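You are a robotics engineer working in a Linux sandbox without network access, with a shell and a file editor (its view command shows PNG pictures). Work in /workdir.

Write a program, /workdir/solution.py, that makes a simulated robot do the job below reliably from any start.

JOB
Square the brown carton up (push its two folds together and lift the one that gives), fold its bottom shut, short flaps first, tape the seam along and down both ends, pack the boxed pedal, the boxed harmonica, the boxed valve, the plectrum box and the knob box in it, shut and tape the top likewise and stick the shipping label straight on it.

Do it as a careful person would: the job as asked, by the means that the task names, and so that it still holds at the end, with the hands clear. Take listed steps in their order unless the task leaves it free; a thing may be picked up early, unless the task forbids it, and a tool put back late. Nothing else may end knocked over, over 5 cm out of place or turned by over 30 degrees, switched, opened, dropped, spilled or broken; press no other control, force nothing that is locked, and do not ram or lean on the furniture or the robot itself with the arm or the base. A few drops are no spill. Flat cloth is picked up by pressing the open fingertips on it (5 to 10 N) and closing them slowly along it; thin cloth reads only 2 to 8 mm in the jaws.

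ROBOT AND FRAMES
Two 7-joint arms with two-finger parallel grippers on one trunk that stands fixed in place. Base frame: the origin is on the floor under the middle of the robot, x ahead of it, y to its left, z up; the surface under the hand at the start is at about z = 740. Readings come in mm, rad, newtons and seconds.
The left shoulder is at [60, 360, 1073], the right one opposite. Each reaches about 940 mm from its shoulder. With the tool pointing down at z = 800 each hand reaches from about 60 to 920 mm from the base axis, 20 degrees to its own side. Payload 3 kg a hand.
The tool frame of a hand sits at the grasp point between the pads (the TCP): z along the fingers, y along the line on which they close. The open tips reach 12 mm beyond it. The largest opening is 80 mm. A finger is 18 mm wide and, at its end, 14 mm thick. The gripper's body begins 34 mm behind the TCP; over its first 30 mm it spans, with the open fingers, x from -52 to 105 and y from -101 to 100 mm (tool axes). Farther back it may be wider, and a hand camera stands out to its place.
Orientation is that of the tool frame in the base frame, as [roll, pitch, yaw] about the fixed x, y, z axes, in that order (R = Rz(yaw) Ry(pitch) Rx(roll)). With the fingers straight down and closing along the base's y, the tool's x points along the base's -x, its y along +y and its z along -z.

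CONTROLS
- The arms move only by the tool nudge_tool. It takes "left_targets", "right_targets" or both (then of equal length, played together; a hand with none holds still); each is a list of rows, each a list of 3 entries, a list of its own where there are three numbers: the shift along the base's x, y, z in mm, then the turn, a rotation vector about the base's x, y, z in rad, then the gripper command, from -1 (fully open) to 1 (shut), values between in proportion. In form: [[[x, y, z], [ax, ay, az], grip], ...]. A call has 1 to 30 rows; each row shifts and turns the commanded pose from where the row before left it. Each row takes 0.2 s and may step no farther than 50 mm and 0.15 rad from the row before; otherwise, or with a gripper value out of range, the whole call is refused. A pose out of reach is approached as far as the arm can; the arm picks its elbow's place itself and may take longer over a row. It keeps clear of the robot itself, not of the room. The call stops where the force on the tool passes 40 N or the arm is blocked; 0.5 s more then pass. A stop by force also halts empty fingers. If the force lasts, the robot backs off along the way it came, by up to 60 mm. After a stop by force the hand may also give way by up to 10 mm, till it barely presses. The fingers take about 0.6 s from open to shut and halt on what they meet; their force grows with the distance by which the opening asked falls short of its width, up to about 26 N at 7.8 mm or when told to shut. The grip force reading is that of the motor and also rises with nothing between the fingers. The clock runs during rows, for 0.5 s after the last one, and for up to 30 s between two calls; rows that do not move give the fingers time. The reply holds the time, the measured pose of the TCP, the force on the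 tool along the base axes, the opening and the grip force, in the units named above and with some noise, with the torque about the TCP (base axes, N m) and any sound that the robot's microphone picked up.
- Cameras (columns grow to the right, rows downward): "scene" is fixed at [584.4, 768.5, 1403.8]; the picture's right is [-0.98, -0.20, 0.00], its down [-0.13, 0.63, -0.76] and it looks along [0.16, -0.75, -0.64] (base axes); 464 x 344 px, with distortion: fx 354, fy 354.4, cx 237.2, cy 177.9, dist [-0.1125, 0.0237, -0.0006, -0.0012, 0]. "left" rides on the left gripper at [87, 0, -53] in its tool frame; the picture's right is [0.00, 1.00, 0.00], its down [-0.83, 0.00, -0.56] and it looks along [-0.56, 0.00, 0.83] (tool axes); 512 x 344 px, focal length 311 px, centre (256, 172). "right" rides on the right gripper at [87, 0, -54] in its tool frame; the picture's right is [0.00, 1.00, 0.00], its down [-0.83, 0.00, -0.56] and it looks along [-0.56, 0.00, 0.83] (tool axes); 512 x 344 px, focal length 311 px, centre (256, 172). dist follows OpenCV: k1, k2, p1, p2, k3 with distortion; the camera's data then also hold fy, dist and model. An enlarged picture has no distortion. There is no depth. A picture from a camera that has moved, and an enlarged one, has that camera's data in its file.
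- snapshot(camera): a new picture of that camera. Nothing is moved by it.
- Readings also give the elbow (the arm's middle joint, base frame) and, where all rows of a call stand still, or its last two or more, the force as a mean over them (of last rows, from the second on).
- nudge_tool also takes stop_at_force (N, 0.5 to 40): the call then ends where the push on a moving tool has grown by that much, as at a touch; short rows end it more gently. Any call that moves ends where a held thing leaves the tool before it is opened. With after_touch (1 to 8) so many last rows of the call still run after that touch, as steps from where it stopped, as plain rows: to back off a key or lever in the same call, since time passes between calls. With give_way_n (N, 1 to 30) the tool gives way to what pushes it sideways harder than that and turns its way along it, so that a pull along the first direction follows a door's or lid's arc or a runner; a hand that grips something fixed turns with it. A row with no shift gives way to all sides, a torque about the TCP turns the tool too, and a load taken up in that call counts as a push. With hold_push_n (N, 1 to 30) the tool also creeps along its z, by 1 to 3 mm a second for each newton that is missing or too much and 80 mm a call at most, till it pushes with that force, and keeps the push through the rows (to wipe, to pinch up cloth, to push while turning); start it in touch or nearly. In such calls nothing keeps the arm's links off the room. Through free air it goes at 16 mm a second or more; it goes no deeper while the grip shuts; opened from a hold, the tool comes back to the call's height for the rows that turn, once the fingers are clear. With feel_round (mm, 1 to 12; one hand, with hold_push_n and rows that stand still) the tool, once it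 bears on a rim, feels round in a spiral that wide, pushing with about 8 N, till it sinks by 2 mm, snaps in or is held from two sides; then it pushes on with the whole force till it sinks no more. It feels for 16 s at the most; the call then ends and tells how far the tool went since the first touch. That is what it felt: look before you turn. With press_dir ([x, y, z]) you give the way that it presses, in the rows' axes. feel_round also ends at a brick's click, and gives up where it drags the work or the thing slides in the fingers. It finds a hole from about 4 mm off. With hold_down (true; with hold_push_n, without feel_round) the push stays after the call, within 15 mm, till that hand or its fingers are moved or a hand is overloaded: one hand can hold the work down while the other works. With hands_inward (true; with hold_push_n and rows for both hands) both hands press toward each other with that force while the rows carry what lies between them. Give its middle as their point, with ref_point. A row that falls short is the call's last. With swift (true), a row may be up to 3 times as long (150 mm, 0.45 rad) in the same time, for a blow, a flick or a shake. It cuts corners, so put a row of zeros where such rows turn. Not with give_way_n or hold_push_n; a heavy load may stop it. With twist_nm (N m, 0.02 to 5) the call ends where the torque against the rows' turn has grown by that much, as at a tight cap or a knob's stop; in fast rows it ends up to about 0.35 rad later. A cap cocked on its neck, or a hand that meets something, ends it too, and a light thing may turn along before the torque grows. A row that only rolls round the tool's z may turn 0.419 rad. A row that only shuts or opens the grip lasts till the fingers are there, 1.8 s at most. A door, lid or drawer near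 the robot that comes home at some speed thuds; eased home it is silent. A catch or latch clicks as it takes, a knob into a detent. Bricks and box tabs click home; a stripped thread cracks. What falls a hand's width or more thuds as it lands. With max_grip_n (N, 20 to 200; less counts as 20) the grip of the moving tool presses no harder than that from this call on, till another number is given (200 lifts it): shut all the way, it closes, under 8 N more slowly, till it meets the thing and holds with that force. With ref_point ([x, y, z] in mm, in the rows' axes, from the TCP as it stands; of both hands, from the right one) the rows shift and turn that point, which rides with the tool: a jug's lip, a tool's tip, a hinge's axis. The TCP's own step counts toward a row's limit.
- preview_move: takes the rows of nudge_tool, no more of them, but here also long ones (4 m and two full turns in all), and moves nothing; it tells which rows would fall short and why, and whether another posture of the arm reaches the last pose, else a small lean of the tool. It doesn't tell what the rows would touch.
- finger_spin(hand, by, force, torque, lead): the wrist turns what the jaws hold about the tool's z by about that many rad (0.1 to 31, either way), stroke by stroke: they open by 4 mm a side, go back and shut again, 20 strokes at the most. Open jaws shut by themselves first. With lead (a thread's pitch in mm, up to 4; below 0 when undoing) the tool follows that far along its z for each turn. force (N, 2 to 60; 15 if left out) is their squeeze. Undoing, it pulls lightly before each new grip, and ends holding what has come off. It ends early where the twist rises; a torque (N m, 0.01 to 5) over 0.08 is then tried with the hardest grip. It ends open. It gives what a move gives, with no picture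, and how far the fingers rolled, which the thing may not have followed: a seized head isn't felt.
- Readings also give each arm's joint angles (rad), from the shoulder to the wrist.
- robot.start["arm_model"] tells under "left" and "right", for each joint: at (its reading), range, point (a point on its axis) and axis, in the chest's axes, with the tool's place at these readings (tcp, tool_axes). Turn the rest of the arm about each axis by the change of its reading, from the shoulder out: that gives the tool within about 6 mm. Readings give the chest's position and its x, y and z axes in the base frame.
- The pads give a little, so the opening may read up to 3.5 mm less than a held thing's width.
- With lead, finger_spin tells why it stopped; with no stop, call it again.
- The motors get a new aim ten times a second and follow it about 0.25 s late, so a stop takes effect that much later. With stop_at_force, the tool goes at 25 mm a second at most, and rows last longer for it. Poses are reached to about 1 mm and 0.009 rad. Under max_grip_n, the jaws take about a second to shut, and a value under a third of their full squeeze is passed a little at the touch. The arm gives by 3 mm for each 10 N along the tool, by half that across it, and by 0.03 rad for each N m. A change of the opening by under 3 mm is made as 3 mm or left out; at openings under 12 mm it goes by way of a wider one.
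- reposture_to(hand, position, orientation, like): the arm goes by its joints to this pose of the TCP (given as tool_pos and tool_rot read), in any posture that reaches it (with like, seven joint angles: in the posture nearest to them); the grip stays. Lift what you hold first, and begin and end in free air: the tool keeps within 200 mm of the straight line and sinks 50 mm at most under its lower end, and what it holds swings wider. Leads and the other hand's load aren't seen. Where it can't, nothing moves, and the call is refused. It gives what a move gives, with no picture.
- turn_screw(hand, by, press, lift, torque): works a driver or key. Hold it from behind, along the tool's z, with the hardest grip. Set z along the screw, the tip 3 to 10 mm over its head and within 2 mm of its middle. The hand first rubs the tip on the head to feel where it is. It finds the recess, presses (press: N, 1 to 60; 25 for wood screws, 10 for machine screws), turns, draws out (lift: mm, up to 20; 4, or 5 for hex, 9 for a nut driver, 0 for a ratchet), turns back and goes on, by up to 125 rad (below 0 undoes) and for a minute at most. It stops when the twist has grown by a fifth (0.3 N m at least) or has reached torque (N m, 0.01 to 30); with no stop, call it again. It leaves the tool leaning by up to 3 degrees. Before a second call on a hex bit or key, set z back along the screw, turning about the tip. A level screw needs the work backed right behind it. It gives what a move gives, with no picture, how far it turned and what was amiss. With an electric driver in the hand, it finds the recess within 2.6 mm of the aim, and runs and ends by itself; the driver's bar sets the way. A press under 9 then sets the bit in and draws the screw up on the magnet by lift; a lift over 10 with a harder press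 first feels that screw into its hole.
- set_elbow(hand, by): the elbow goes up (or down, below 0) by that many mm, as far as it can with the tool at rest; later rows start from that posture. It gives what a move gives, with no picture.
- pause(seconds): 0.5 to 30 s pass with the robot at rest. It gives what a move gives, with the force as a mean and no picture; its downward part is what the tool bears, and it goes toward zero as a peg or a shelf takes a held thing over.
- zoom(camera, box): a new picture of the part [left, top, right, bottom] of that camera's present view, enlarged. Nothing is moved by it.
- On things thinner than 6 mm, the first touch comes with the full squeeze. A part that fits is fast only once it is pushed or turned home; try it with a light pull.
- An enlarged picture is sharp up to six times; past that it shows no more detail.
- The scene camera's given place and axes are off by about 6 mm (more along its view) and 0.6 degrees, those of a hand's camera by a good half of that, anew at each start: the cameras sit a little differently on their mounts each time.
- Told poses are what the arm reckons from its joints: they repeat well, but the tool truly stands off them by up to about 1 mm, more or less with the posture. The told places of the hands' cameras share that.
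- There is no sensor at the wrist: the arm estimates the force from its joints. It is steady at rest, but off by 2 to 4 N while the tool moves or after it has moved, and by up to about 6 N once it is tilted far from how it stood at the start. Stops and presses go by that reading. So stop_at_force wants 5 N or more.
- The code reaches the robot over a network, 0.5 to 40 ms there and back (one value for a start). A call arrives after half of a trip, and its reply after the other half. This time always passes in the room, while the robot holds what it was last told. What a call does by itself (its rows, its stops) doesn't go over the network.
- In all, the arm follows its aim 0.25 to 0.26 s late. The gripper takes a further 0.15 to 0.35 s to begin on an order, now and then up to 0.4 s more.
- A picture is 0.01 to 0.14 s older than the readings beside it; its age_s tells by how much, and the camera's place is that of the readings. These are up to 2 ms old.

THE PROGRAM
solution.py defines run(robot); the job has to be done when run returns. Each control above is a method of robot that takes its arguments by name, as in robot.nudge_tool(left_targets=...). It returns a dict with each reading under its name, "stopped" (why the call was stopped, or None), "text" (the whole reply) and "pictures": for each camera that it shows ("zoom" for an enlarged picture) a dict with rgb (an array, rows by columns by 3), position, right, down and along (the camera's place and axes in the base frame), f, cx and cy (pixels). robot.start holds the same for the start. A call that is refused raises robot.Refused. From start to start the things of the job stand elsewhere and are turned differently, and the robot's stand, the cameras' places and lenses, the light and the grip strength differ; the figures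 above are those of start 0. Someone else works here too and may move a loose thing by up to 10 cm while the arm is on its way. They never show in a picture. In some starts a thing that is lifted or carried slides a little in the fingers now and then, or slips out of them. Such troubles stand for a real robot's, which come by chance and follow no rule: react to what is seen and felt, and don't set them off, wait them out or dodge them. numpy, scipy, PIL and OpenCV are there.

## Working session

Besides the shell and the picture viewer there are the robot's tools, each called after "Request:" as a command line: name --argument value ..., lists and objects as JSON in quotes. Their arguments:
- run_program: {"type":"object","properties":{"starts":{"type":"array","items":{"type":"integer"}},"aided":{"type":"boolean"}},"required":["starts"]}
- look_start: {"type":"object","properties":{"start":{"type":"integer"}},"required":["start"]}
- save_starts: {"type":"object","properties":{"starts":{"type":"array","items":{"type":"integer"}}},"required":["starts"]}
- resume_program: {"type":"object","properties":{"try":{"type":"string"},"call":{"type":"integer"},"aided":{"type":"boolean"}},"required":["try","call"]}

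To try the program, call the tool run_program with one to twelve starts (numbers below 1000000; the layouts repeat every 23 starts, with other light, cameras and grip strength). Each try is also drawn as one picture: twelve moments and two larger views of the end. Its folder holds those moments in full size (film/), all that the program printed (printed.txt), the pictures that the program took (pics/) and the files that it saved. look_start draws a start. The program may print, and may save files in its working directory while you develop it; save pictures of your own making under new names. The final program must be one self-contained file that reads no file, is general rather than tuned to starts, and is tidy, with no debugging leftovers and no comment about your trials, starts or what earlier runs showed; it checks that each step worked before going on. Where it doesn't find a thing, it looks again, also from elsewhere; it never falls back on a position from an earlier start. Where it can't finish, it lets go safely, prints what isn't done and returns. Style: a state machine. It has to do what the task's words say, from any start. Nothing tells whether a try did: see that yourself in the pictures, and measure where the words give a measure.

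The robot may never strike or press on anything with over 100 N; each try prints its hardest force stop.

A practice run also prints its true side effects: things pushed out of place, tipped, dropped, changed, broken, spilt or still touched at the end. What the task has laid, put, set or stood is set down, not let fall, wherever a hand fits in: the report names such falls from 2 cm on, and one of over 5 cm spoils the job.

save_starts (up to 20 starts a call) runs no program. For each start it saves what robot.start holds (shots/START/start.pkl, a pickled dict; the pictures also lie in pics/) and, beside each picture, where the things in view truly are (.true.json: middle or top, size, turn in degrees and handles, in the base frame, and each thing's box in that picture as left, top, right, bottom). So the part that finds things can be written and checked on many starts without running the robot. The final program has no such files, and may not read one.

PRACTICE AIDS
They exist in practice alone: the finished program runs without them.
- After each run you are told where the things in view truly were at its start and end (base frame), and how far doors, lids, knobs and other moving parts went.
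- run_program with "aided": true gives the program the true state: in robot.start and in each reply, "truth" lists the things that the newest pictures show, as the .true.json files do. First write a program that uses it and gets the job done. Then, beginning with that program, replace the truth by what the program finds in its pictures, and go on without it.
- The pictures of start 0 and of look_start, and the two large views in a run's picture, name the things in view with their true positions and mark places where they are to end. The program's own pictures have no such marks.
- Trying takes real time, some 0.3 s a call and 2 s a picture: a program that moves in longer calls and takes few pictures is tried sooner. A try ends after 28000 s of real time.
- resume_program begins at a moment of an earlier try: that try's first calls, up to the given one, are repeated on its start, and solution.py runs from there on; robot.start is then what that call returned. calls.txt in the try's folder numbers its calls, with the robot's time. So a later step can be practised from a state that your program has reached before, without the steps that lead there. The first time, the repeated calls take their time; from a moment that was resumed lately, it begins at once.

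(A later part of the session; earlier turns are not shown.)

```bash
cd /workdir && cat dev/lib1.py dev/lib2.py
```

```text
import math, pickle, time
import numpy as np, cv2
from scipy.spatial.transform import Rotation as Rot
np.set_printoptions(precision=1, suppress=True, linewidth=200)
DOWN = np.diag([-1., 1., -1.])
X, Y, Z = np.eye(3)
HANDS = ('left', 'right')
def V(*a): return np.array(a, float)
def unit(v):
    v = np.asarray(v, float); return v / np.linalg.norm(v)
def rot(axis, deg): return Rot.from_rotvec(unit(axis) * math.radians(deg)).as_matrix()
def sind(a): return math.sin(math.radians(a))
def cosd(a): return math.cos(math.radians(a))
def frame(z, y=None, x=None):
    z = unit(z)
    if y is not None:
        x = unit(np.cross(y, z)); y = np.cross(z, x)
    else:
        y = unit(np.cross(z, x)); x = np.cross(y, z)
    return np.column_stack([x, y, z])
def grip_of(mm): return float(np.clip(1 - mm / 40., -1, 1))
def split(h, R):
    z = R[:, 2]; ax = np.cross(-Z, z); n = np.linalg.norm(ax)
    sw = ax / n * math.atan2(n, -z[2]) if n > 1e-9 else np.zeros(3)
    T = Rot.from_rotvec(-sw).as_matrix() @ R @ DOWN; mid = -1.45 if h == 'left' else 1.45
    return np.r_[sw, (math.atan2(T[1, 0], T[0, 0]) - mid + math.pi) % (2 * math.pi) - math.pi + mid]
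def turn_path(h, R, Q, k):
    if np.linalg.norm(Rot.from_matrix(Q @ R.T).as_rotvec()) < .5 or min(R[2, 2], Q[2, 2]) > -.4 or (max(R[2, 2], Q[2, 2]) > -.4 and np.linalg.norm(Rot.from_matrix(Q @ R.T).as_rotvec()) < 2.3):
        rv = Rot.from_matrix(Q @ R.T).as_rotvec(); return [Rot.from_rotvec(rv * j / k).as_matrix() @ R for j in range(k + 1)]
    return [Rot.from_rotvec(v[:3]).as_matrix() @ Rot.from_rotvec(v[3] * Z).as_matrix() @ DOWN for v in np.linspace(split(h, R), split(h, Q), k + 1)]
def swing_len(h, R, Q):
    Rs = turn_path(h, R, Q, 8); return 8 * max(np.linalg.norm(Rot.from_matrix(b @ a.T).as_rotvec()) for a, b in zip(Rs, Rs[1:]))
class Bot:
    def __init__(s, robot):
        Bot.me = s; s.r = robot; s.last = robot.start; s.calls = 0; s.strict = True
        s.g = {h: 1.0 if robot.start[h + '_finger_force'] > 8 else grip_of(robot.start[h + '_opening']) for h in HANDS}
        s.truth = {}; s.note(robot.start); s.cmd = {}
        for h in HANDS: s.sync(h)
    def sync(s, h): s.cmd[h] = (s.pos(h), s.R(h))
    def note(s, rep):
        for t in rep.get('truth') or []: s.truth[t['name']] = t
        if 'left_tool_pos' in rep: s.last = rep
        return rep
    def pos(s, h): return V(*s.last[h + '_tool_pos'])
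    def R(s, h): return Rot.from_euler('xyz', s.last[h + '_tool_rot']).as_matrix()
    def F(s, h): return V(*s.last[h + '_force'])
    def at(s, h): return s.cmd[h][0].copy()
    def legs(s, h, wps, step, turn):
        p, R = s.cmd[h]; out = []
        for w in wps:
            q = p if w[0] is None else V(*w[0]); Q = R if len(w) < 2 or w[1] is None else w[1]
            if len(w) > 2 and w[2] is not None: s.g[h] = grip_of(w[2])
            k = max(1, math.ceil(np.linalg.norm(q - p) / step), math.ceil(1.02 * swing_len(h, R, Q) / turn))
            out.append((p, R, q, Q, s.g[h], k)); p, R = q, Q
        s.cmd[h] = (p, R)
        return out
    def go(s, left=None, right=None, step=45, turn=0.14, tail=0, say=False, **kw):
        plan = {h: s.legs(h, w if isinstance(w, list) else [w], step, turn) for h, w in (('left', left), ('right', right)) if w is not None}
        rows = {h: [] for h in plan}
        m = max(len(v) for v in plan.values())
        for h in plan: plan[h] += [(*s.cmd[h], *s.cmd[h], s.g[h], 1)] * (m - len(plan[h]))
        for i in range(m):
            k = max(plan[h][i][5] for h in plan)
            for h in plan:
                p, R, q, Q, g, _ = plan[h][i]; Rs = turn_path(h, R, Q, k)
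                rows[h] += [[((q - p) / k).tolist(), Rot.from_matrix(Rs[j + 1] @ Rs[j].T).as_rotvec().tolist(), g] for j in range(k)]
        for h in rows: rows[h] += [[[0, 0, 0], [0, 0, 0], s.g[h]]] * tail
        for a in range(0, len(next(iter(rows.values()))), 30):
            rep = s.note(s.r.nudge_tool(**{h + '_targets': rows[h][a:a + 30] for h in rows}, **kw))
            if rep['stopped']:
                for h in plan: s.sync(h)
                break
        if 'hold_push_n' in kw or 'give_way_n' in kw:
            for h in plan: s.sync(h)
        off = max(np.linalg.norm(s.pos(h) - s.at(h)) for h in plan)
        if say or off > 8 or (rep['stopped'] and 'as was asked' not in rep['stopped']): s.show(list(plan), rep)
        if s.strict and any(np.linalg.norm(s.pos(h) - s.at(h)) > 6 + 0.8 * np.linalg.norm(s.F(h)) for h in plan): raise RuntimeError([l for l in rep['text'].split('\n') if not l.startswith(('left_', 'right_', 'chest'))])
        if rep['stopped'] and 'as was asked' not in rep['stopped'] and s.strict: raise RuntimeError(rep['stopped'])
        return rep
    def by(s, h, d, **kw): return s.go(**{h: (s.at(h) + d,)}, **kw)
    def grip(s, h, mm, **kw): return s.go(**{h: (None, None, mm)}, **kw)
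    def show(s, hs, rep=None):
        rep = rep or s.last
        print('t%.0f' % rep['time_s'], *['%s p%s e%.0f F%s o%.1f' % (h[0], s.pos(h).round(), np.linalg.norm(s.pos(h) - s.at(h)), s.F(h).round(), rep[h + '_opening']) for h in hs], (rep['stopped'] or '')[:90], *[l for l in rep['text'].split('\n') if l.split(':')[0] not in rep][:2])
    def snap(s, cam, name=None, box=None):
        rep = s.note(s.r.snapshot(camera=cam) if box is None else s.r.zoom(camera=cam, box=box))
        p = rep['pictures'][cam if box is None else 'zoom']
        if name:
            cv2.imwrite(name + '.png', upright(p)[:, :, ::-1]); pickle.dump((p, rep.get('truth')), open(name + '.pkl', 'wb'))
        return p
def cam_pose(eye, target, up_hint):
    a = unit(V(*target) - V(*eye)); r = unit(np.cross(up_hint, a)); d = np.cross(a, r)
    C = np.column_stack([r, d, a]); T = np.column_stack([[0, 1, 0], [-.826, 0, -.5636], [-.5636, 0, .826]])
    R = Rot.from_matrix(C @ T.T).as_matrix()
    return V(*eye) - R @ V(87, 0, -53.5), R
def angles(b):
    return {n.replace('brown carton ', ''): t['now'] for n, t in b.truth.items() if 'now' in t}
def report(b, name=None, cam='scene', box=(110, 70, 330, 250)):
    b.truth = {}
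    b.snap(cam, name, list(box) if box and cam == 'scene' else None); c = b.truth.get('brown carton')
    print('>', name, 't%.0f' % b.last['time_s'], c and ([int(v) for v in c['centre']], c['yaw'], c['tilt']), ' '.join('%s=%.0f' % (''.join(w[0] for w in k.split()[:2]), v) for k, v in sorted(angles(b).items()) if abs(v) > .5))
def upright(p):
    k = int(np.argmax([-p['down'][2], p['right'][2], p['down'][2], -p['right'][2]]))
    return np.ascontiguousarray(np.rot90(p['rgb'], k))
def _repost(s, h, p, R, like=(0, 0.1, 0, 2.1, 0, 0.9, 0)):
    s.note(s.r.reposture_to(hand=h, position=[float(v) for v in p], orientation=Rot.from_matrix(R).as_euler('xyz').tolist(), like=list(like))); s.sync(h)
    s.cmd[h] = (V(*p), R)
Bot.repost = _repost
def parts(b):
    for n, t in b.truth.items():
        if 'carton' in n: print(n[13:], *['%s=%s' % (k[:3], v) for k, v in t.items() if k not in ('name', 'box', 'moves', 'shut_open', 'handles')])
def ang(b, name):
    b.truth = {}
    for c in ('left', 'right'): b.snap(c)
    t = dict(b.truth); b.snap('scene', name, [110, 70, 330, 250]); c = b.truth.get('brown carton')
    print('>', name, 't%.0f' % b.last['time_s'], c and ([int(v) for v in c['centre']], c['yaw'], c['tilt']), ' '.join('%s=%.0f' % (''.join(w[0] for w in k.split()[:2]), v) for k, v in sorted(angles(b).items()) if abs(v) > .5))
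def both(seq): return {h: [w[h] for w in seq] for h in HANDS}
SG = (('left', 1), ('right', -1))
def reach(h, p, R):
    d = V(60, 360 if h == 'left' else -360, 1073) - (p - 207 * R[:, 2]); a = d @ R[:, 2]
    return math.hypot(a, math.sqrt(d @ d - a * a) - 88)
def lean(h, p, R, *rest):
    ax = np.cross(V(*p) - V(60, 360 if h == 'left' else -360, 0), Z)
    for t in range(0, 40):
        if reach(h, p, rot(ax, t) @ R) < 692: break
    return (p, rot(ax, t) @ R) + rest
def zoom_on(b, name, target, half=60, cam='scene'):
    p = b.cams.setdefault(cam, None) if hasattr(b, 'cams') else None
    b.cams = getattr(b, 'cams', {})
    if p is None or cam != 'scene': p = b.cams[cam] = b.snap(cam)
    H, W = p['rgb'].shape[:2]
    d = V(*target) - p['position']; u = p['cx'] + p['f'] * (d @ p['right']) / (d @ p['along']); v = p['cy'] + p['f'] * (d @ p['down']) / (d @ p['along'])
    u = np.clip(u, half, W - half); v = np.clip(v, half * H / W, H - half * H / W)
    b.truth = {}; b.snap(cam, name, [int(u - half), int(v - half * H / W), int(u + half), int(v + half * H / W)])
    c = b.truth.get('brown carton'); g = b.truth.get('red tape gun')
    print('>', name, 't%.0f' % b.last['time_s'], c and ([int(v) for v in c['centre']], c['yaw'], c['tilt']), ' '.join('%s=%.0f' % (''.join(w[0] for w in k.split()[:2]), v) for k, v in sorted(angles(b).items()) if abs(v) > .5 and 'wall' not in k),
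          'gun', g and b.R('right').T @ (V(*g['centre']) - b.pos('right')), 'FL', b.F('left').round(), 'FR', b.F('right').round(), [n for n in b.truth if 'tape' in n and 'gun' not in n])
class Tape:
    G = rot(Y, 17.4); roller = V(-175.5, -33.3, 55.7)
    def __init__(s, b, c, psi): s.b = b; s.c = V(c[0], c[1], 0); s.psi = psi; s.T = V(-cosd(psi), sind(psi), 0); s.M = V(sind(psi), cosd(psi), 0)
    def P(s, t, m, z): return s.c + t * s.T + m * s.M + z * Z
    def gun(s, t, z, th):
        R = rot(Z, -s.psi) @ rot(Y, th - 90) @ frame(Y, x=Z) @ s.G.T
        return s.P(t, 0, z) - R @ s.roller, R
    def where(s):
        p = s.b.pos('right') + s.b.R('right') @ s.roller - s.c; F = s.b.F('right')
        print('   roller t %.1f m %.1f z %.1f  Ft %.1f Fz %.1f o%.1f' % (p @ s.T, p @ s.M, p[2], F @ s.T, F[2], s.b.last['right_opening']), s.b.last['right_joint angles'])
```

```bash
cd /workdir && cat dev/lib3.py
```

```text
class Box:
    def __init__(s, x, y, psi, rim):
        s.c = V(x, y, 0); s.psi = psi; s.rim = rim; s.T = V(-cosd(psi), sind(psi), 0); s.M = V(sind(psi), cosd(psi), 0)
    def P(s, t, m, h): return s.c + t * s.T + m * s.M + (s.rim + h) * Z
    def flap(s, n, t, r, d):
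        half, h = (111.75, -4) if abs(n @ s.T) > .7 else (76.7, 0)
        return s.P(0, 0, h) + n * (half - r * sind(t) + d * cosd(t)) + (r * cosd(t) + d * sind(t)) * Z
def true_box(b, k, name=None):
    if type(b.r).__name__ == "Fake": return k
    for cam in ('scene', 'left', 'right'):
        b.truth = {}
        if cam == 'scene': zoom_on(b, name, k.P(0, 0, 0), 70)
        else: b.snap(cam)
        c = b.truth.get('brown carton')
        if c: break
    psi = (-c['yaw'] - k.psi + 90) % 180 - 90 + k.psi; M = V(sind(psi), cosd(psi), 0); p = V(*c['centre'])
    p = p + M * 76.7 * np.sign((k.c - p) @ M); print('   box', p, psi)
    return Box(p[0], p[1], psi, k.rim)
def pinch_yaw(b, k, k2):
    def pinch(f, dz=0):
        psi = k.psi + (k2.psi - k.psi) * f; c = k.c + (k2.c - k.c) * f
        return Box(c[0], c[1], psi, k.rim).P(111.75, 0, 51 + dz), rot(Z, -90 - psi) @ DOWN
    b.go(left=[pinch(0, 70) + (40,), pinch(0)], step=30); b.grip('left', 0, tail=3)
    b.go(left=[pinch(0, 8)] + [pinch(f, 12) for f in np.linspace(0, 1, 12)] + [pinch(1, 0)], step=10, say=True)
    b.grip('left', 30, tail=3); b.by('left', 70 * Z)
def splay_long(b, k, far=-95):
    def splay(t, up=0): return {h: lean(h, k.flap(s * k.M, t, 62, -2) - 9 * s * k.M + (12 + up) * Z, frame(-Z - s * k.M * .12, x=s * k.M), 0) for h, s in SG}
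    b.go(**{h: (k.P(0, 150 * s, 140), frame(-Z, x=s * k.M), 0) for h, s in SG})
    b.go(**splay(4, 50)); b.go(**splay(4))
    b.go(**both([splay(t) for t in np.linspace(-10, far, 9)]), step=8, say=True); b.r.pause(seconds=12)
    b.go(**splay(-60, 20), step=15); b.go(**splay(-60, 110), step=20)
def touch(h, k, n, t, r, R, side=1, shift=0):
    N = side * (n * cosd(t) + Z * sind(t))
    for _ in range(2):
        p = k.flap(n, t, r, 2 * side) - R @ V(9 * np.clip(-N @ R[:, 0] / .15, -1, 1), 0, 12) + shift
        R = lean(h, p, R)[1]
    return p, R, 0
def fold_short(b, k):
    def short(t, r=55, up=0):
        q = {'left': np.interp(t, (0, 60), (8, 22)), 'right': np.interp(t, (0, 60), (5, 10))}
        return {h: touch(h, k, s * k.T, t, r, frame(-Z * cosd(q[h]) - s * k.T * sind(q[h]), x=s * k.T), shift=up * Z) for h, s in SG}
    b.go(**{h: (w[0] + 120 * s * k.M,) + w[1:] for (h, s), w in zip(SG, short(-14, up=70).values())})
    b.go(**short(-14, up=70)); b.go(**short(-14))
    b.go(**both([short(t, 55 - max(0, t - 40) * .4) for t in range(0, 101, 10)] + [short(115, 31), short(130, 30), short(146, 29)]), step=6, say=True)
    goal = short(146, 29)
    for _ in range(3): b.go(**{h: (b.at(h) + goal[h][0] - b.pos(h),) for h in HANDS}, step=3, tail=5, say=True)
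    b.r.pause(seconds=18); ang(b, 'short')
    b.go(**short(130, 31, 110), step=15)
    b.go(**{h: (b.at(h) + 150 * s * k.M + 30 * Z,) for h, s in SG})
def fold_long(b, k):
    def long(t, r, up=0, out=0):
        q = 15 * np.clip(t / 60, 0, 1); o = {}
        for h, s in SG:
            R = frame(-Z * cosd(q) - s * k.M * sind(q), x=s * k.M)
            o[h] = ((k.flap(s * k.M, t, r, 2) if t > 0 else k.flap(s * k.M, t, 75, 2) - 20 * Z) + R @ V(9, 0, -12) + up * Z + out * s * k.M + s * k.T * 22 * q / 15, R, 0)
        return o
    b.go(**long(-60, 55, 70, 14)); b.go(**long(-60, 55, 0, 14), step=20)
    b.go(**both([long(t, 55 - max(0, t - 20) * .23) for t in range(-60, 81, 10)]), step=8, say=True)
    b.go(**long(88, 40), step=4, say=True); b.r.pause(seconds=8)
    b.go(**long(88, 40, 80, 20), step=15)
def hold_flaps(b, k):
    RH = frame(-Z * cosd(12) - k.T * sind(12), x=k.T)
    b.go(right=[(k.P(0, -250, 120), DOWN)], left=[(k.P(60, 0, 115), RH, 60)])
    b.go(left=(k.P(60, 0, 68),)); b.go(left=(k.P(60, 0, 17),), step=5)
    b.go(left=(k.P(60, 0, 8),), step=3); b.go(left=(None,), tail=5, hold_push_n=24, hold_down=True, say=True)
GUN_G = rot(Y, 17.4); ROLLER = V(-175.5, -33.3, 55.7)
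def gun_at(k, t, h, th):
    R = rot(Z, -k.psi) @ rot(Y, th - 90) @ frame(Y, x=Z) @ GUN_G.T
    return k.P(t, 0, h + 1.5) - R @ ROLLER, R
def where(b, k):
    p = b.pos('right') + b.R('right') @ ROLLER - k.P(0, 0, 1.5); F = b.F('right')
    print('   roller t %.1f m %.1f h %.1f  Ft %.1f Fz %.1f o%.1f' % (p @ k.T, p @ k.M, p[2], F @ k.T, F[2], b.last['right_opening']), np.round(b.last['right_joint angles'], 2).tolist())
def pick_gun(b, p, yaw):
    RG = rot(Z, yaw) @ rot(Y, -17) @ DOWN
    b.go(right=[(p - 95 * RG[:, 2], RG, 50), (p,)], step=30); b.grip('right', 0, tail=4)
    if type(b.r).__name__ == 'Fake': b.r.gun = True
    b.by('right', 90 * Z, step=15); b.by('right', 210 * Z)
    R0 = frame(Y, x=Z) @ GUN_G.T
    b.go(right=(V(740, p[1] + 17, 930) - R0 @ ROLLER, R0))
def put_gun(b, p, yaw):
    RG = rot(Z, yaw) @ rot(Y, -17) @ DOWN; R0 = frame(Y, x=Z) @ GUN_G.T
    b.go(right=(V(740, p[1] + 17, 930) - R0 @ ROLLER, R0)); b.go(right=(p + 300 * Z, RG)); b.go(right=(p + 30 * Z,)); b.go(right=(p + 1 * Z,), step=5, say=True)
    if type(b.r).__name__ == 'Fake': b.r.gun = False
    b.grip('right', 50, tail=4); b.go(right=(p - 120 * RG[:, 2],))
def tape_far(b, k):
    p, R = gun_at(k, -142, -62, 90); b.go(right=[(p - 150 * k.M, R), (p, R)]); where(b, k)
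    b.go(right=gun_at(k, -115, -62, 90), step=3, tail=3); where(b, k)
    b.go(right=gun_at(k, -115, -4, 90), step=5); where(b, k)
    b.go(right=[gun_at(k, -113.5 - 8 * cosd(a), 12 * sind(a), 90) for a in (0, 30, 60, 90)] + [gun_at(k, -103, 11.5, 90), gun_at(k, -100, 8.5, 90)], step=4); where(b, k)
    b.go(right=gun_at(k, -50, 8.5, 85), step=5); where(b, k)
def lift_off(b, h, d=45 * Z):
    b.strict = False; b.by(h, d, step=10); b.sync(h); b.strict = True
def rehold(b, k):
    lift_off(b, 'left'); b.go(left=(k.P(60, 130, 80),))
    RL = frame(-Z * cosd(38) - k.M * sind(38), x=k.M)
    b.go(left=[(k.P(-20, 130, 70), RL, 0), (k.P(-20, 64, 35),), (k.P(-20, 62, 19),)], step=30)
    b.go(left=(None,), tail=5, hold_push_n=22, hold_down=True, press_dir=[0, 0, -1], say=True)
def roller(b, k):
    p = b.pos('right') + b.R('right') @ ROLLER - k.P(0, 0, 1.5); return V(p @ k.T, p[2])
def tape_near(b, k):
    b.go(right=gun_at(k, 30, 7.5, 55), step=6); where(b, k)
    b.go(right=[gun_at(k, 90, 4, 27), gun_at(k, 106, 4, 25)], step=6); where(b, k)
    b.go(right=[gun_at(k, 108, 13, 25)] + [gun_at(k, 113.5 + 15 * sind(a), 14 * cosd(a), 25) for a in (0, 30, 60, 90)] + [gun_at(k, 128.5, -8, 25)], step=4); where(b, k)
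    for t in np.arange(126, 112, -1.5):
        b.go(right=gun_at(k, t, -8, 25), step=4, tail=2); print(t, end=''); where(b, k)
        if roller(b, k)[0] - t > 3.5 or b.last['right_opening'] > 22.3: break
    b.go(right=gun_at(k, t, -40, 25), step=5); where(b, k)
    b.go(right=gun_at(k, t, -72, 25), step=5); where(b, k)
def clamp(c, Q, half, gap, u0, op=40, phi=12):
    out = {}
    for h, s in SG:
        u = V(sind(u0), 0, -cosd(u0)); d = -s * Y * cosd(phi) + u * sind(phi)
        out[h] = (c + Q @ (s * Y * (half + 12 * cosd(phi) + 9 * sind(phi) + gap)), Q @ frame(d, x=-u), op)
    return out
def tumble(b, half, c0, Q0, u0, c1, yaw1, z):
    b.go(**clamp(V(c0[0], c0[1], c0[2]), Q0, half, 22, u0), step=25)
    b.go(**clamp(c0, Q0, half, -4.5, u0), step=4, tail=2, say=True)
    mid = V((c0[0] + c1[0]) / 2, c1[1], z)
    b.go(**both([clamp(c0 + 12 * Z, Q0, half, -4.5, u0), clamp(V(c0[0], c0[1], z), Q0, half, -4.5, u0), clamp(mid, np.eye(3), half, -4.5, u0)]), step=10, turn=.04, say=True)
    b.go(**both([clamp(mid, rot(Y, a), half, -4.5, u0) for a in range(10, 91, 10)]), turn=.07, say=True)
    Q1 = rot(Z, yaw1) @ rot(Y, 90)
    b.go(**both([clamp(c1 + 30 * Z, Q1, half, -4.5, u0), clamp(c1, Q1, half, -4.5, u0)]), step=8, turn=.04, say=True)
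    b.go(**clamp(c1, Q1, half, 22, u0), step=6)
    return Q1
def turn_upright(b, k, k2):
    c0 = k.P(30, 0, -37); Q0 = rot(Z, -k.psi); y = k2.c[1]
    b.go(**clamp(c0 + 150 * Z, Q0, 78.5, 40, 45))
    c1 = V(705, y, 740 + 113.5 + 30 - .5)
    tumble(b, 78.5, c0, Q0, 45, c1, 0, 952); zoom_on(b, 'end', c1, 70)
    c0 = V(705 + 38.5 - 88, y, 740 + 113.5 + 45); c1 = k2.P(-45, 0, 0); c1[2] = 740 + 88 - .5
    Q1 = tumble(b, 78.5, c0, np.eye(3), 75, c1, -k2.psi, 935); zoom_on(b, 'up', c1, 70)
    b.go(**clamp(c1 + 190 * Z, Q1, 78.5, 40, 75))
def inside(k, t, m, z, p, b): return k.P(t, m, z - k.rim), rot(k.M, b) @ rot(k.T, -p) @ frame(-Z, x=k.M)
def pick_item(b, name, p, off=0, depth=2):
    it = b.truth[name]; L = rot(Z, it['yaw']) @ X; L = L * np.sign(L[1]); W = np.cross(Z, L)
    R = rot(W, -p) @ frame(-Z, x=L); c = V(*it['centre'][:2], it['foot_top_z'][1] - depth) + off * L
    b.go(left=[(V(c[0], c[1], 1000), R, it['size'][1] + 24), (c + 40 * Z,)]); b.go(left=(c,), step=10); b.grip('left', 0, tail=4)
    b.by('left', 30 * Z, step=10); b.go(left=(V(c[0], c[1], 980),), step=30, say=True)
    return it['size'][1]
def splay_short(b, k, far=-68):
    def splay(t, up=0):
        q = {'left': np.interp(t, (-40, 4), (0, 8)), 'right': 0}
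        return {h: lean(h, k.flap(s * k.T, t, 62, -2) - 9 * s * k.T + (12 + up) * Z, frame(-Z * cosd(q[h]) - s * k.T * sind(q[h]) - s * k.M * .36, x=s * k.T), 0) for h, s in SG}
    b.go(**{h: (w[0] + 130 * s * k.M,) + w[1:] for (h, s), w in zip(SG, splay(6, 60).values())})
    b.go(**splay(6, 60)); b.go(**splay(6))
    b.go(**both([splay(t) for t in np.linspace(-8, far, 7)]), step=8, say=True); b.r.pause(seconds=12)
    b.go(**splay(-40, 20), step=15); b.go(**splay(-40, 80), step=20)
    b.go(**{h: (b.at(h) + 150 * s * k.M + 30 * Z,) for h, s in SG})
def pick_box(b, name, p=18, depth=3):
    it = b.truth[name]; L = rot(Z, it['yaw']) @ X; L = L * np.sign(L[1]); W = np.cross(Z, L)
    c = V(*it['centre'][:2], it['foot_top_z'][1] - depth)
    for roll in range(0, 30):
        R = rot(L, -roll) @ rot(W, -p) @ frame(-Z, x=L)
        if reach('left', c, R) < 695: break
    c = c - Z * sind(roll) * 12
    print('pick', name, 'roll', roll, R[:, 2])
    b.go(left=[(V(c[0], c[1], 900) - 60 * X * (roll > 0), R, it['size'][1] + 26), (c - 40 * R[:, 2],)]); b.go(left=(c,), step=10); b.grip('left', 0, tail=4)
    b.by('left', 30 * Z, step=10); b.go(left=(V(min(c[0], 750), c[1], 960),), step=30, say=True)
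    return it['size'][1]
def hook(h, k, n, t, R, up=0, out=0):
    for _ in range(2):
        p = k.flap(n, t, 75, 2) - R @ V(-9, 0, -8) + up * Z + out * n
        R = lean(h, p, R)[1]
    return p, R, 0
def raise_short(b, k, t0=-46):
    def pose(t, up=0, out=0): return {h: hook(h, k, s * k.T, t, frame(-Z, x=s * k.T), up, out) for h, s in SG}
    b.go(**{h: (w[0] + 120 * s * k.M,) + w[1:] for (h, s), w in zip(SG, pose(t0, 70, 10).values())})
    b.go(**pose(t0, 70, 10)); b.go(**pose(t0, 0, 10), step=20)
    b.go(**both([pose(t) for t in np.linspace(t0, -14, 4)]), step=8, say=True)
def fold_short2(b, k):
    def short(t, r=55, up=0):
        q = {'left': np.interp(t, (0, 60), (8, 22)), 'right': np.interp(t, (0, 60), (5, 10))}
        return {h: touch(h, k, s * k.T, t, r, frame(-Z * cosd(q[h]) - s * k.T * sind(q[h]), x=s * k.T), shift=up * Z) for h, s in SG}
    b.go(**both([short(t, 55 - max(0, t - 40) * .4) for t in range(0, 101, 10)] + [short(115, 31), short(130, 30), short(146, 29)]), step=6, say=True)
    goal = short(146, 29)
    for _ in range(3): b.go(**{h: (b.at(h) + goal[h][0] - b.pos(h),) for h in HANDS}, step=3, tail=5, say=True)
    b.r.pause(seconds=18); ang(b, 'short')
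    b.go(**short(130, 31, 110), step=15)
    b.go(**{h: (b.at(h) + 150 * s * k.M + 30 * Z,) for h, s in SG})
```

```bash
cd /workdir && for f in e5 e6 e7 e10 e20 e22 e24 e25 e27 e29 e30; do echo "#### $f"; cat dev/$f.py; done
```

```text
#### e5
def st(b, tag):
    b.truth = {}; b.snap('scene'); c = b.truth.get('brown carton'); a = angles(b)
    print(tag, 'F%.0f/%.0f' % (b.F('left')[1], b.F('right')[1]), 'z%.1f' % b.pos('right')[2], c and (c['centre'][2], c['tilt']), a.get('left wall'), a.get('back wall'), end=' | ')
def run(robot):
    b = Bot(robot)
    for tl, tr, force in ((8, 8, 30), (0, 0, 30), (8, -8, 30), (-8, 8, 30)):
        b.snap('scene')
        c = b.truth['brown carton']; o = V(c['centre'][0], c['centre'][1], 740)
        Q = rot(Z, c['yaw'] + 90); A, B = Q @ Y, Q @ X
        P = lambda a, bb, z: o + a * A + bb * B + z * Z
        RL = rot(B, -tl) @ frame(-Z, x=A)
        RR = rot(B, -tr) @ rot(A, -15) @ frame(-Z, x=-A)
        b.go(left=(P(127, 0, 60), RL, 40), right=(P(-277, -20, 60), RR, 0), quiet=True)
        b.go(left=(P(127, 0, 15),), right=(P(-277, -20, 17),), step=25, quiet=True)
        b.go(left=(P(113, 0, 15),), step=5, quiet=True)
        b.go(right=(P(-255, -20, 17),), step=3, stop_at_force=8, quiet=True)
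        p0 = b.pos('right'); k = 0
        while -b.F('right')[1] < force - 1.5 and k < 30:
            k += min(6, (force + b.F('right')[1]) / 2.5); b.go(right=(p0 + k * A,), tail=2, quiet=True)
        print('\n', tl, tr, 'k', k); st(b, 'push')
        for dz in (3, 7, 14):
            rep = b.go(right=(p0 + k * A + dz * Z,), step=1.5, tail=2, quiet=True); st(b, 'up%d' % dz)
        b.go(right=(p0 + k * A,), step=5, quiet=True)
        b.go(right=(p0 - 8 * A,), step=5, quiet=True)
        b.go(left=(P(127, 0, 60),), right=(P(-285, -20, 60),), quiet=True)
#### e6
def run(robot):
    b = Bot(robot)
    c = b.truth['brown carton']; o = V(c['centre'][0], c['centre'][1], 740)
    Q = rot(Z, c['yaw'] + 90); A, B = Q @ Y, Q @ X
    P = lambda a, bb, z: o + a * A + bb * B + z * Z
    RL = rot(B, -8) @ frame(-Z, x=A)
    RR = rot(A, -15) @ frame(-Z, x=-A)
    b.go(left=(P(127, 0, 120), RL, 40), right=(P(-277, -20, 120), RR, 0))
    b.go(left=(P(127, 0, 15),), right=(P(-277, -20, 17),), step=25)
    b.go(left=(P(117 - 12, 0, 15),), right=(P(-269 + 14, -20, 17),), step=2.5, say=True)
    def arc(t, pre=0): return P(-269 + pre + 150 * (1 - cosd(t)), -20, 17 + 150 * (sind(t) - .035))
    b.go(right=(arc(10, 14),), step=2)
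    ts = (15, 20, 25, 30, 40, 50, 60); pre = (10, 6, 3, 1, 0, 0, 0)
    b.go(right=[(arc(t, k),) for t, k in zip(ts, pre)], left=[(P(118 - k, 0, 15),) for k in pre], step=8, say=True)
    report(b, 's60')
    b.go(right=[(arc(t, k),) for t, k in ((50, 0), (40, 0), (30, -3), (20, -10))], step=10)
    b.go(left=(P(135, 0, 150),))
    report(b, 'rel')
    RP = rot(A, -60) @ frame(-Z, x=-B)
    b.go(left=[(P(60, -200, 150), frame(-Z, x=-B), 0), (P(-40, -170, 80), RP), (P(-40, -150, 30),), (P(-40, -118, 24),)], say=True)
    b.by('left', -20 * Z, step=3, stop_at_force=6, say=True)
    b.by('left', -5 * Z, step=3, say=True)
    for ts in (range(30, 91, 10), (100, 110, 120)):
        b.go(right=[(arc(t),) for t in ts], step=10, say=True); report(b, 'o%d' % ts[-1])
    b.go(right=[(arc(t),) for t in (110, 100, 90, 80, 70)], step=10); b.by('right', -30 * A + 60 * Z)
    report(b, 'rel120'); robot.pause(seconds=10); report(b, 'later')
#### e7
def run(robot):
    b = Bot(robot)
    o = V(738, 47, 740)
    Q = rot(Z, 3); A, B = Q @ Y, Q @ X
    P = lambda a, bb, z: o + a * A + bb * B + z * Z
    def arc(t, pre=0): return P(-269 + pre + 150 * (1 - cosd(t)), -10, 17 + 150 * (sind(t) - .035))
    def cycle(top, wait, name):
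        b.go(right=[(arc(50, -20) + 40 * Z,), (arc(50, -10),)])
        b.go(right=[(arc(t),) for t in range(60, top + 1, 10)], step=20, say=True)
        if wait: robot.pause(seconds=wait)
        b.go(right=[(arc(t),) for t in range(top - 10, 59, -10)], step=20); b.by('right', -30 * A + 60 * Z)
        report(b, name)
    cycle(120, 0, 'again')
    cycle(120, 20, 'dwell')
    RR = rot(B, 50) @ frame(-Z, x=-A)
    def arc2(t, r=140, d=7):
        return P(-110, -10, 3.5) + r * (-cosd(t) * A + sind(t) * Z) + (d + 8) * (-sind(t) * A - cosd(t) * Z)
    for top in (140, 160):
        b.go(right=[(arc2(45) - 30 * A + 60 * Z, frame(-Z, x=-A)), (arc2(45),)])
        b.go(right=[(arc2(t), rot(B, max(0, (t - 80)) * .5) @ frame(-Z, x=-A)) for t in range(60, top + 1, 10)], step=20, say=True)
        report(b, 'top%d' % top)
        b.go(right=[(arc2(t), rot(B, max(0, (t - 80)) * .5) @ frame(-Z, x=-A)) for t in range(top - 10, 59, -10)], step=20); b.by('right', -30 * A + 60 * Z)
        report(b, 'rel%d' % top)
#### e10
def hands(c, T, half, gap, u0, phi=12, op=60):
    out = {}
    for h, s in (('left', 1), ('right', -1)):
        u = V(sind(u0), 0, -cosd(u0)); d = -s * Y * cosd(phi) + u * sind(phi)
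        out[h] = (c + T @ (s * Y * (half + 12 * cosd(phi) + 9 * sind(phi) + gap)), T @ frame(d, x=-u), op)
    return out
def run(robot):
    b = Bot(robot); I = np.eye(3)
    o = V(743.5, 70, 740); Q = rot(Z, 7); g = -4.5; H = 113.5
    c = o + 100 * Z
    b.go(**hands(c + 130 * Z, Q, H, 20, 10, op=55)); b.go(**hands(c, Q, H, 12, 10, op=55), step=25)
    b.go(**hands(c, Q, H, g, 10, op=55), step=4, tail=2)
    b.go(**hands(c + 10 * Z, Q, H, g, 10, op=55), step=5)
    c = V(715, -15, 840)
    b.go(**hands(c + 10 * Z, I, H, g, 10, op=55), step=15); b.go(**hands(c, I, H, g, 10, op=55), step=5)
    b.go(**hands(c, I, H, 12, 10, op=55), step=10); report(b, 'moved')
    c = c + 5 * Z
    b.go(**hands(c, I, H, 12, 45), say=True)
    b.go(**hands(c, I, H, g, 45), step=4, tail=2, say=True)
    c1 = V(725, -15, 740 + 125.5); c2 = V(725, -15, 920)
    b.go(**hands(c2, I, H, g, 45), step=10, say=True); report(b, 'mid')
    for k in range(1, 4):
        b.go(**hands(c2, rot(Y, 30 * k), H, g, 45), step=20, turn=.07, say=True); report(b, 't%d' % k)
    b.go(**hands(c1, rot(Y, 90), H, g, 45), step=8, say=True)
    b.go(**hands(c1, rot(Y, 90), H, 25, 45), step=6, say=True); report(b, 'down')
    b.go(**hands(c1 + 200 * Z, rot(Y, 90), H, 60, 45)); b.go(left=(V(520, 330, 1050), DOWN), right=(V(520, -330, 1050), DOWN)); report(b, 'free')
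    parts(b)
#### e20
def run(robot):
    b = Bot(robot)
    k = Box(699.5, -14.5, 91, 917); k2 = Box(675, -15, 9, 917)
    pinch_yaw(b, k, k2); k = true_box(b, k2, 'yawed')
    splay_long(b, k); k = true_box(b, k, 'splayed')
    fold_short(b, k); k = true_box(b, k, 'short')
    fold_long(b, k); k = true_box(b, k, 'long')
    hold_flaps(b, k); k = true_box(b, k, 'held')
    pick_gun(b, V(728, -307, 770), 0)
    p, R = gun_at(k, -142, -58, 90); b.go(right=[(p - 150 * k.M, R), (p, R)]); where(b, k)
#### e22
def run(robot):
    b = Bot(robot); k = Box(682, -15, 5, 917); k2 = Box(675, -15, 8, 843)
    b.go(left=(V(600, 250, 1050), DOWN), right=(V(600, -250, 1050), DOWN))
    turn_upright(b, k, k2)
    b.go(left=(V(560, 250, 1050), DOWN), right=(V(560, -250, 1050), DOWN))
    k = true_box(b, k2, 'upright'); parts(b)
    b.go(left=(k.P(60, 0, 170), DOWN, 80)); b.snap('left', 'top')
    splay_long(b, k); k = true_box(b, k, 'splayed')
#### e24
def see(b, k, name):
    tr = dict(b.truth); b.truth = {}; b.snap('left', name); c = b.truth.get('brown carton inside')
    print('   ', c and (c['top'], c['yaw']), [(n[:9], round((V(*t['centre']) - k.c) @ k.T), round((V(*t['centre']) - k.c) @ k.M), t['centre'][2], t['yaw'], t['tilt']) for n, t in b.truth.items() if 'box' in n and t['centre'][1] < 150])
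    b.truth = {**tr, **b.truth}
def run(robot):
    b = Bot(robot); k = Box(672.7, -14, 8, 843)
    splay_short(b, k); k = true_box(b, k, 'splayed')
    b.go(right=(V(560, -300, 1050), DOWN)); b.snap('scene')
    if type(b.r).__name__ == 'Fake': b.truth.update(pickle.load(open('/workdir/dev/layouts.pkl', 'rb'))[0])
    for n, (name, t, m, z, roll) in enumerate((('boxed pedal', -2, 10, 787, 0), ('boxed harmonica', -15, 10, 806, -10), ('boxed valve', 12, 10, 818, 3), ('knob box', -4, -12, 831, 0), ('plectrum box', -4, 33, 828, 0))):
        w = pick_box(b, name)
        b.go(left=[inside(k, 0, m, 960, 18, 0)], step=25); b.go(left=inside(k, t * .5, m, 870, 18, roll), step=25); b.go(left=inside(k, t, m, z, 18, roll), step=8, say=True)
        b.grip('left', w + 10, tail=4); b.go(left=inside(k, t * .5, m, 870, 18, roll), step=10); b.go(left=inside(k, 0, m, 960, 18, 0)); see(b, k, 'p%d' % n)
#### e25
def run(robot):
    b = Bot(robot); k = Box(672, -13, 7, 843)
    b.go(left=(V(560, 200, 1000), DOWN))
    raise_short(b, k); fold_short2(b, k); k = true_box(b, k, 'short')
    fold_long(b, k); k = true_box(b, k, 'long')
    hold_flaps(b, k); k = true_box(b, k, 'held')
    pick_gun(b, V(728, -307, 770), 0)
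    tape_far(b, k); zoom_on(b, 'far', k.P(-50, 0, -20), 50)
#### e27
def run(robot):
    global ROLLER
    b = Bot(robot); k = Box(670.7, -12, 8, 843)
    b.cmd['right'] = gun_at(k, -60, 9.5, 90)
    ROLLER = ROLLER - 4.1 * V(cosd(17.4), 0, -sind(17.4))
    if type(b.r).__name__ == 'Fake': b.r.gun = True; b.sync('right')
    b.go(right=gun_at(k, -50, 8.5, 85), step=5); where(b, k)
    rehold(b, k)
    tape_near(b, k); t = roller(b, k)[0]
    for n, (t, h, th) in enumerate(((127, -74, 40), (138, -74, 55), (142, -74, 62), (175, -74, 62))):
        b.go(right=gun_at(k, t, h, th), step=5, turn=.05); where(b, k)
        if n in (1, 3): zoom_on(b, 'n%d' % (n + 1), k.P(100, 0, -20), 40)
    lift_off(b, 'left'); b.by('left', 40 * Z + 80 * k.M)
    b.go(right=[gun_at(k, 175, 40, 60), (gun_at(k, 175, 40, 60)[0] - 200 * k.M,)])
    put_gun(b, V(728, -307, 770) + 4 * X * -1, 0)
    b.go(left=(k.P(190, 0, 70), DOWN, 80), say=True); b.snap('left', 'near')
    b.go(left=(k.P(0, 250, 170), DOWN, 80), right=(V(600, -450, 1000), DOWN, 80)); b.snap('right', 'feeder')
    zoom_on(b, 'n5', k.P(0, 0, -20), 50)
#### e29
def heard(rep): return [l[:90] for l in rep['text'].split('\n') if not l.startswith(('left', 'right', 'chest', 'time', 'stops'))]
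def lab(b, name, P, rep=None):
    b.truth = {}; p = b.snap('scene'); H, W = p['rgb'].shape[:2]; half = 36
    d = V(*P) - p['position']; u = p['cx'] + p['f'] * (d @ p['right']) / (d @ p['along']); v = p['cy'] + p['f'] * (d @ p['down']) / (d @ p['along'])
    b.snap('scene', name, [int(u - half), int(v - half * H / W), int(u + half), int(v + half * H / W)])
    l = b.truth.get('shipping label'); print(name, l and (l['centre'], l['yaw'], l['tilt'], l['foot_top_z']), 'F', b.F('right').round(), b.last['right_opening'], rep and heard(rep))
def tipped(tip, A, p):
    R = frame(A * cosd(p) - Z * sind(p), x=np.cross(A, Z)); return tip - 12 * R[:, 2], R
def run(robot):
    b = Bot(robot); k = Box(671.5, -12, 8, 843)
    tip = V(717 + 19, -450, 815.5)
    b.go(left=(V(500, 300, 1000), DOWN), right=tipped(tip - 60 * X + 80 * Z, X, 45) + (40,))
    b.go(right=tipped(tip - 60 * X, X, 45)); b.go(right=tipped(tip, X, 45), step=10); lab(b, 'a', tip + 20 * X)
    rep = b.grip('right', 0, tail=4); lab(b, 'b', tip + 20 * X, rep)
    rep = b.go(right=tipped(tip + V(-5, 0, 20), X, 45), step=5); lab(b, 'c', tip + 20 * X, rep)
    rep = b.go(right=tipped(tip + V(-10, 0, 60), X, 45), step=8); lab(b, 'd', tip + 20 * X + 30 * Z, rep)
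    rep = b.go(right=tipped(tip + V(-20, 0, 130), X, 45), step=8); lab(b, 'e', tip + 20 * X + 90 * Z, rep)
    rep = b.go(right=tipped(k.P(45, 36, 130), -k.T, 45), step=25, tail=3); lab(b, 'f', k.P(10, 36, 100), rep)
    b.snap('right', 'g')
#### e30
def heard(rep): return [l[:90] for l in rep['text'].split('\n') if not l.startswith(('left', 'right', 'chest', 'time', 'stops'))]
def lab(b, name, P, rep=None):
    b.truth = {}; p = b.snap('scene'); H, W = p['rgb'].shape[:2]; half = 36
    d = V(*P) - p['position']; u = p['cx'] + p['f'] * (d @ p['right']) / (d @ p['along']); v = p['cy'] + p['f'] * (d @ p['down']) / (d @ p['along'])
    b.snap('scene', name, [int(u - half), int(v - half * H / W), int(u + half), int(v + half * H / W)])
    l = b.truth.get('shipping label'); print(name, l and (l['centre'], l['yaw'], l['tilt'], l['foot_top_z']), 'F', b.F('right').round(), b.last['right_opening'], rep and heard(rep))
def tipped(tip, A, p):
    R = frame(A * cosd(p) - Z * sind(p), x=np.cross(A, Z)); return tip - 12 * R[:, 2], R
def run(robot):
    b = Bot(robot); k = Box(671.5, -12, 8, 843); m = 36
    def at(t, h, p): return tipped(k.P(t, m, h + 1.75), -k.T, p)
    b.go(right=at(5, 90, 35), step=10, tail=3); lab(b, 'a', k.P(0, m, 30))
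    for n, w in zip('bcde', ((5, 66, 35), (14, 54, 40), (24, 36, 47), (28, 14, 55))):
        rep = b.go(right=at(*w), step=4, tail=2); lab(b, n, k.P(0, m, 20), rep)
    RL = frame(-Z * cosd(55) - k.M * sind(55), x=k.M)
    def press(t, h): return k.P(t, m + 12, h + 1.75) - RL @ V(-9, 0, 12), RL, 0
    b.go(left=[(k.P(-60, 200, 120), RL, 0), press(-42, 30)]); b.go(left=press(-42, -3), step=4, tail=2, say=True)
    b.go(left=[press(-42, 8), press(-12, 8), press(-12, -3)], step=4, tail=2, say=True); lab(b, 'f', k.P(0, m, 20))
    rep = b.go(right=at(28, 18, 55) + (14,), tail=4); lab(b, 'g', k.P(0, m, 20), rep)
    rep = b.go(right=at(55, 35, 55), step=4); lab(b, 'h', k.P(0, m, 20), rep)
    rep = b.go(right=at(100, 90, 55), step=8); b.by('right', -200 * k.M)
    b.go(left=[press(-12, 8), press(38, 25), press(38, -3)], step=4, tail=2, say=True)
    b.go(left=[press(38, 20), (k.P(0, 250, 150),)]); lab(b, 'i', k.P(0, m, 20))
```

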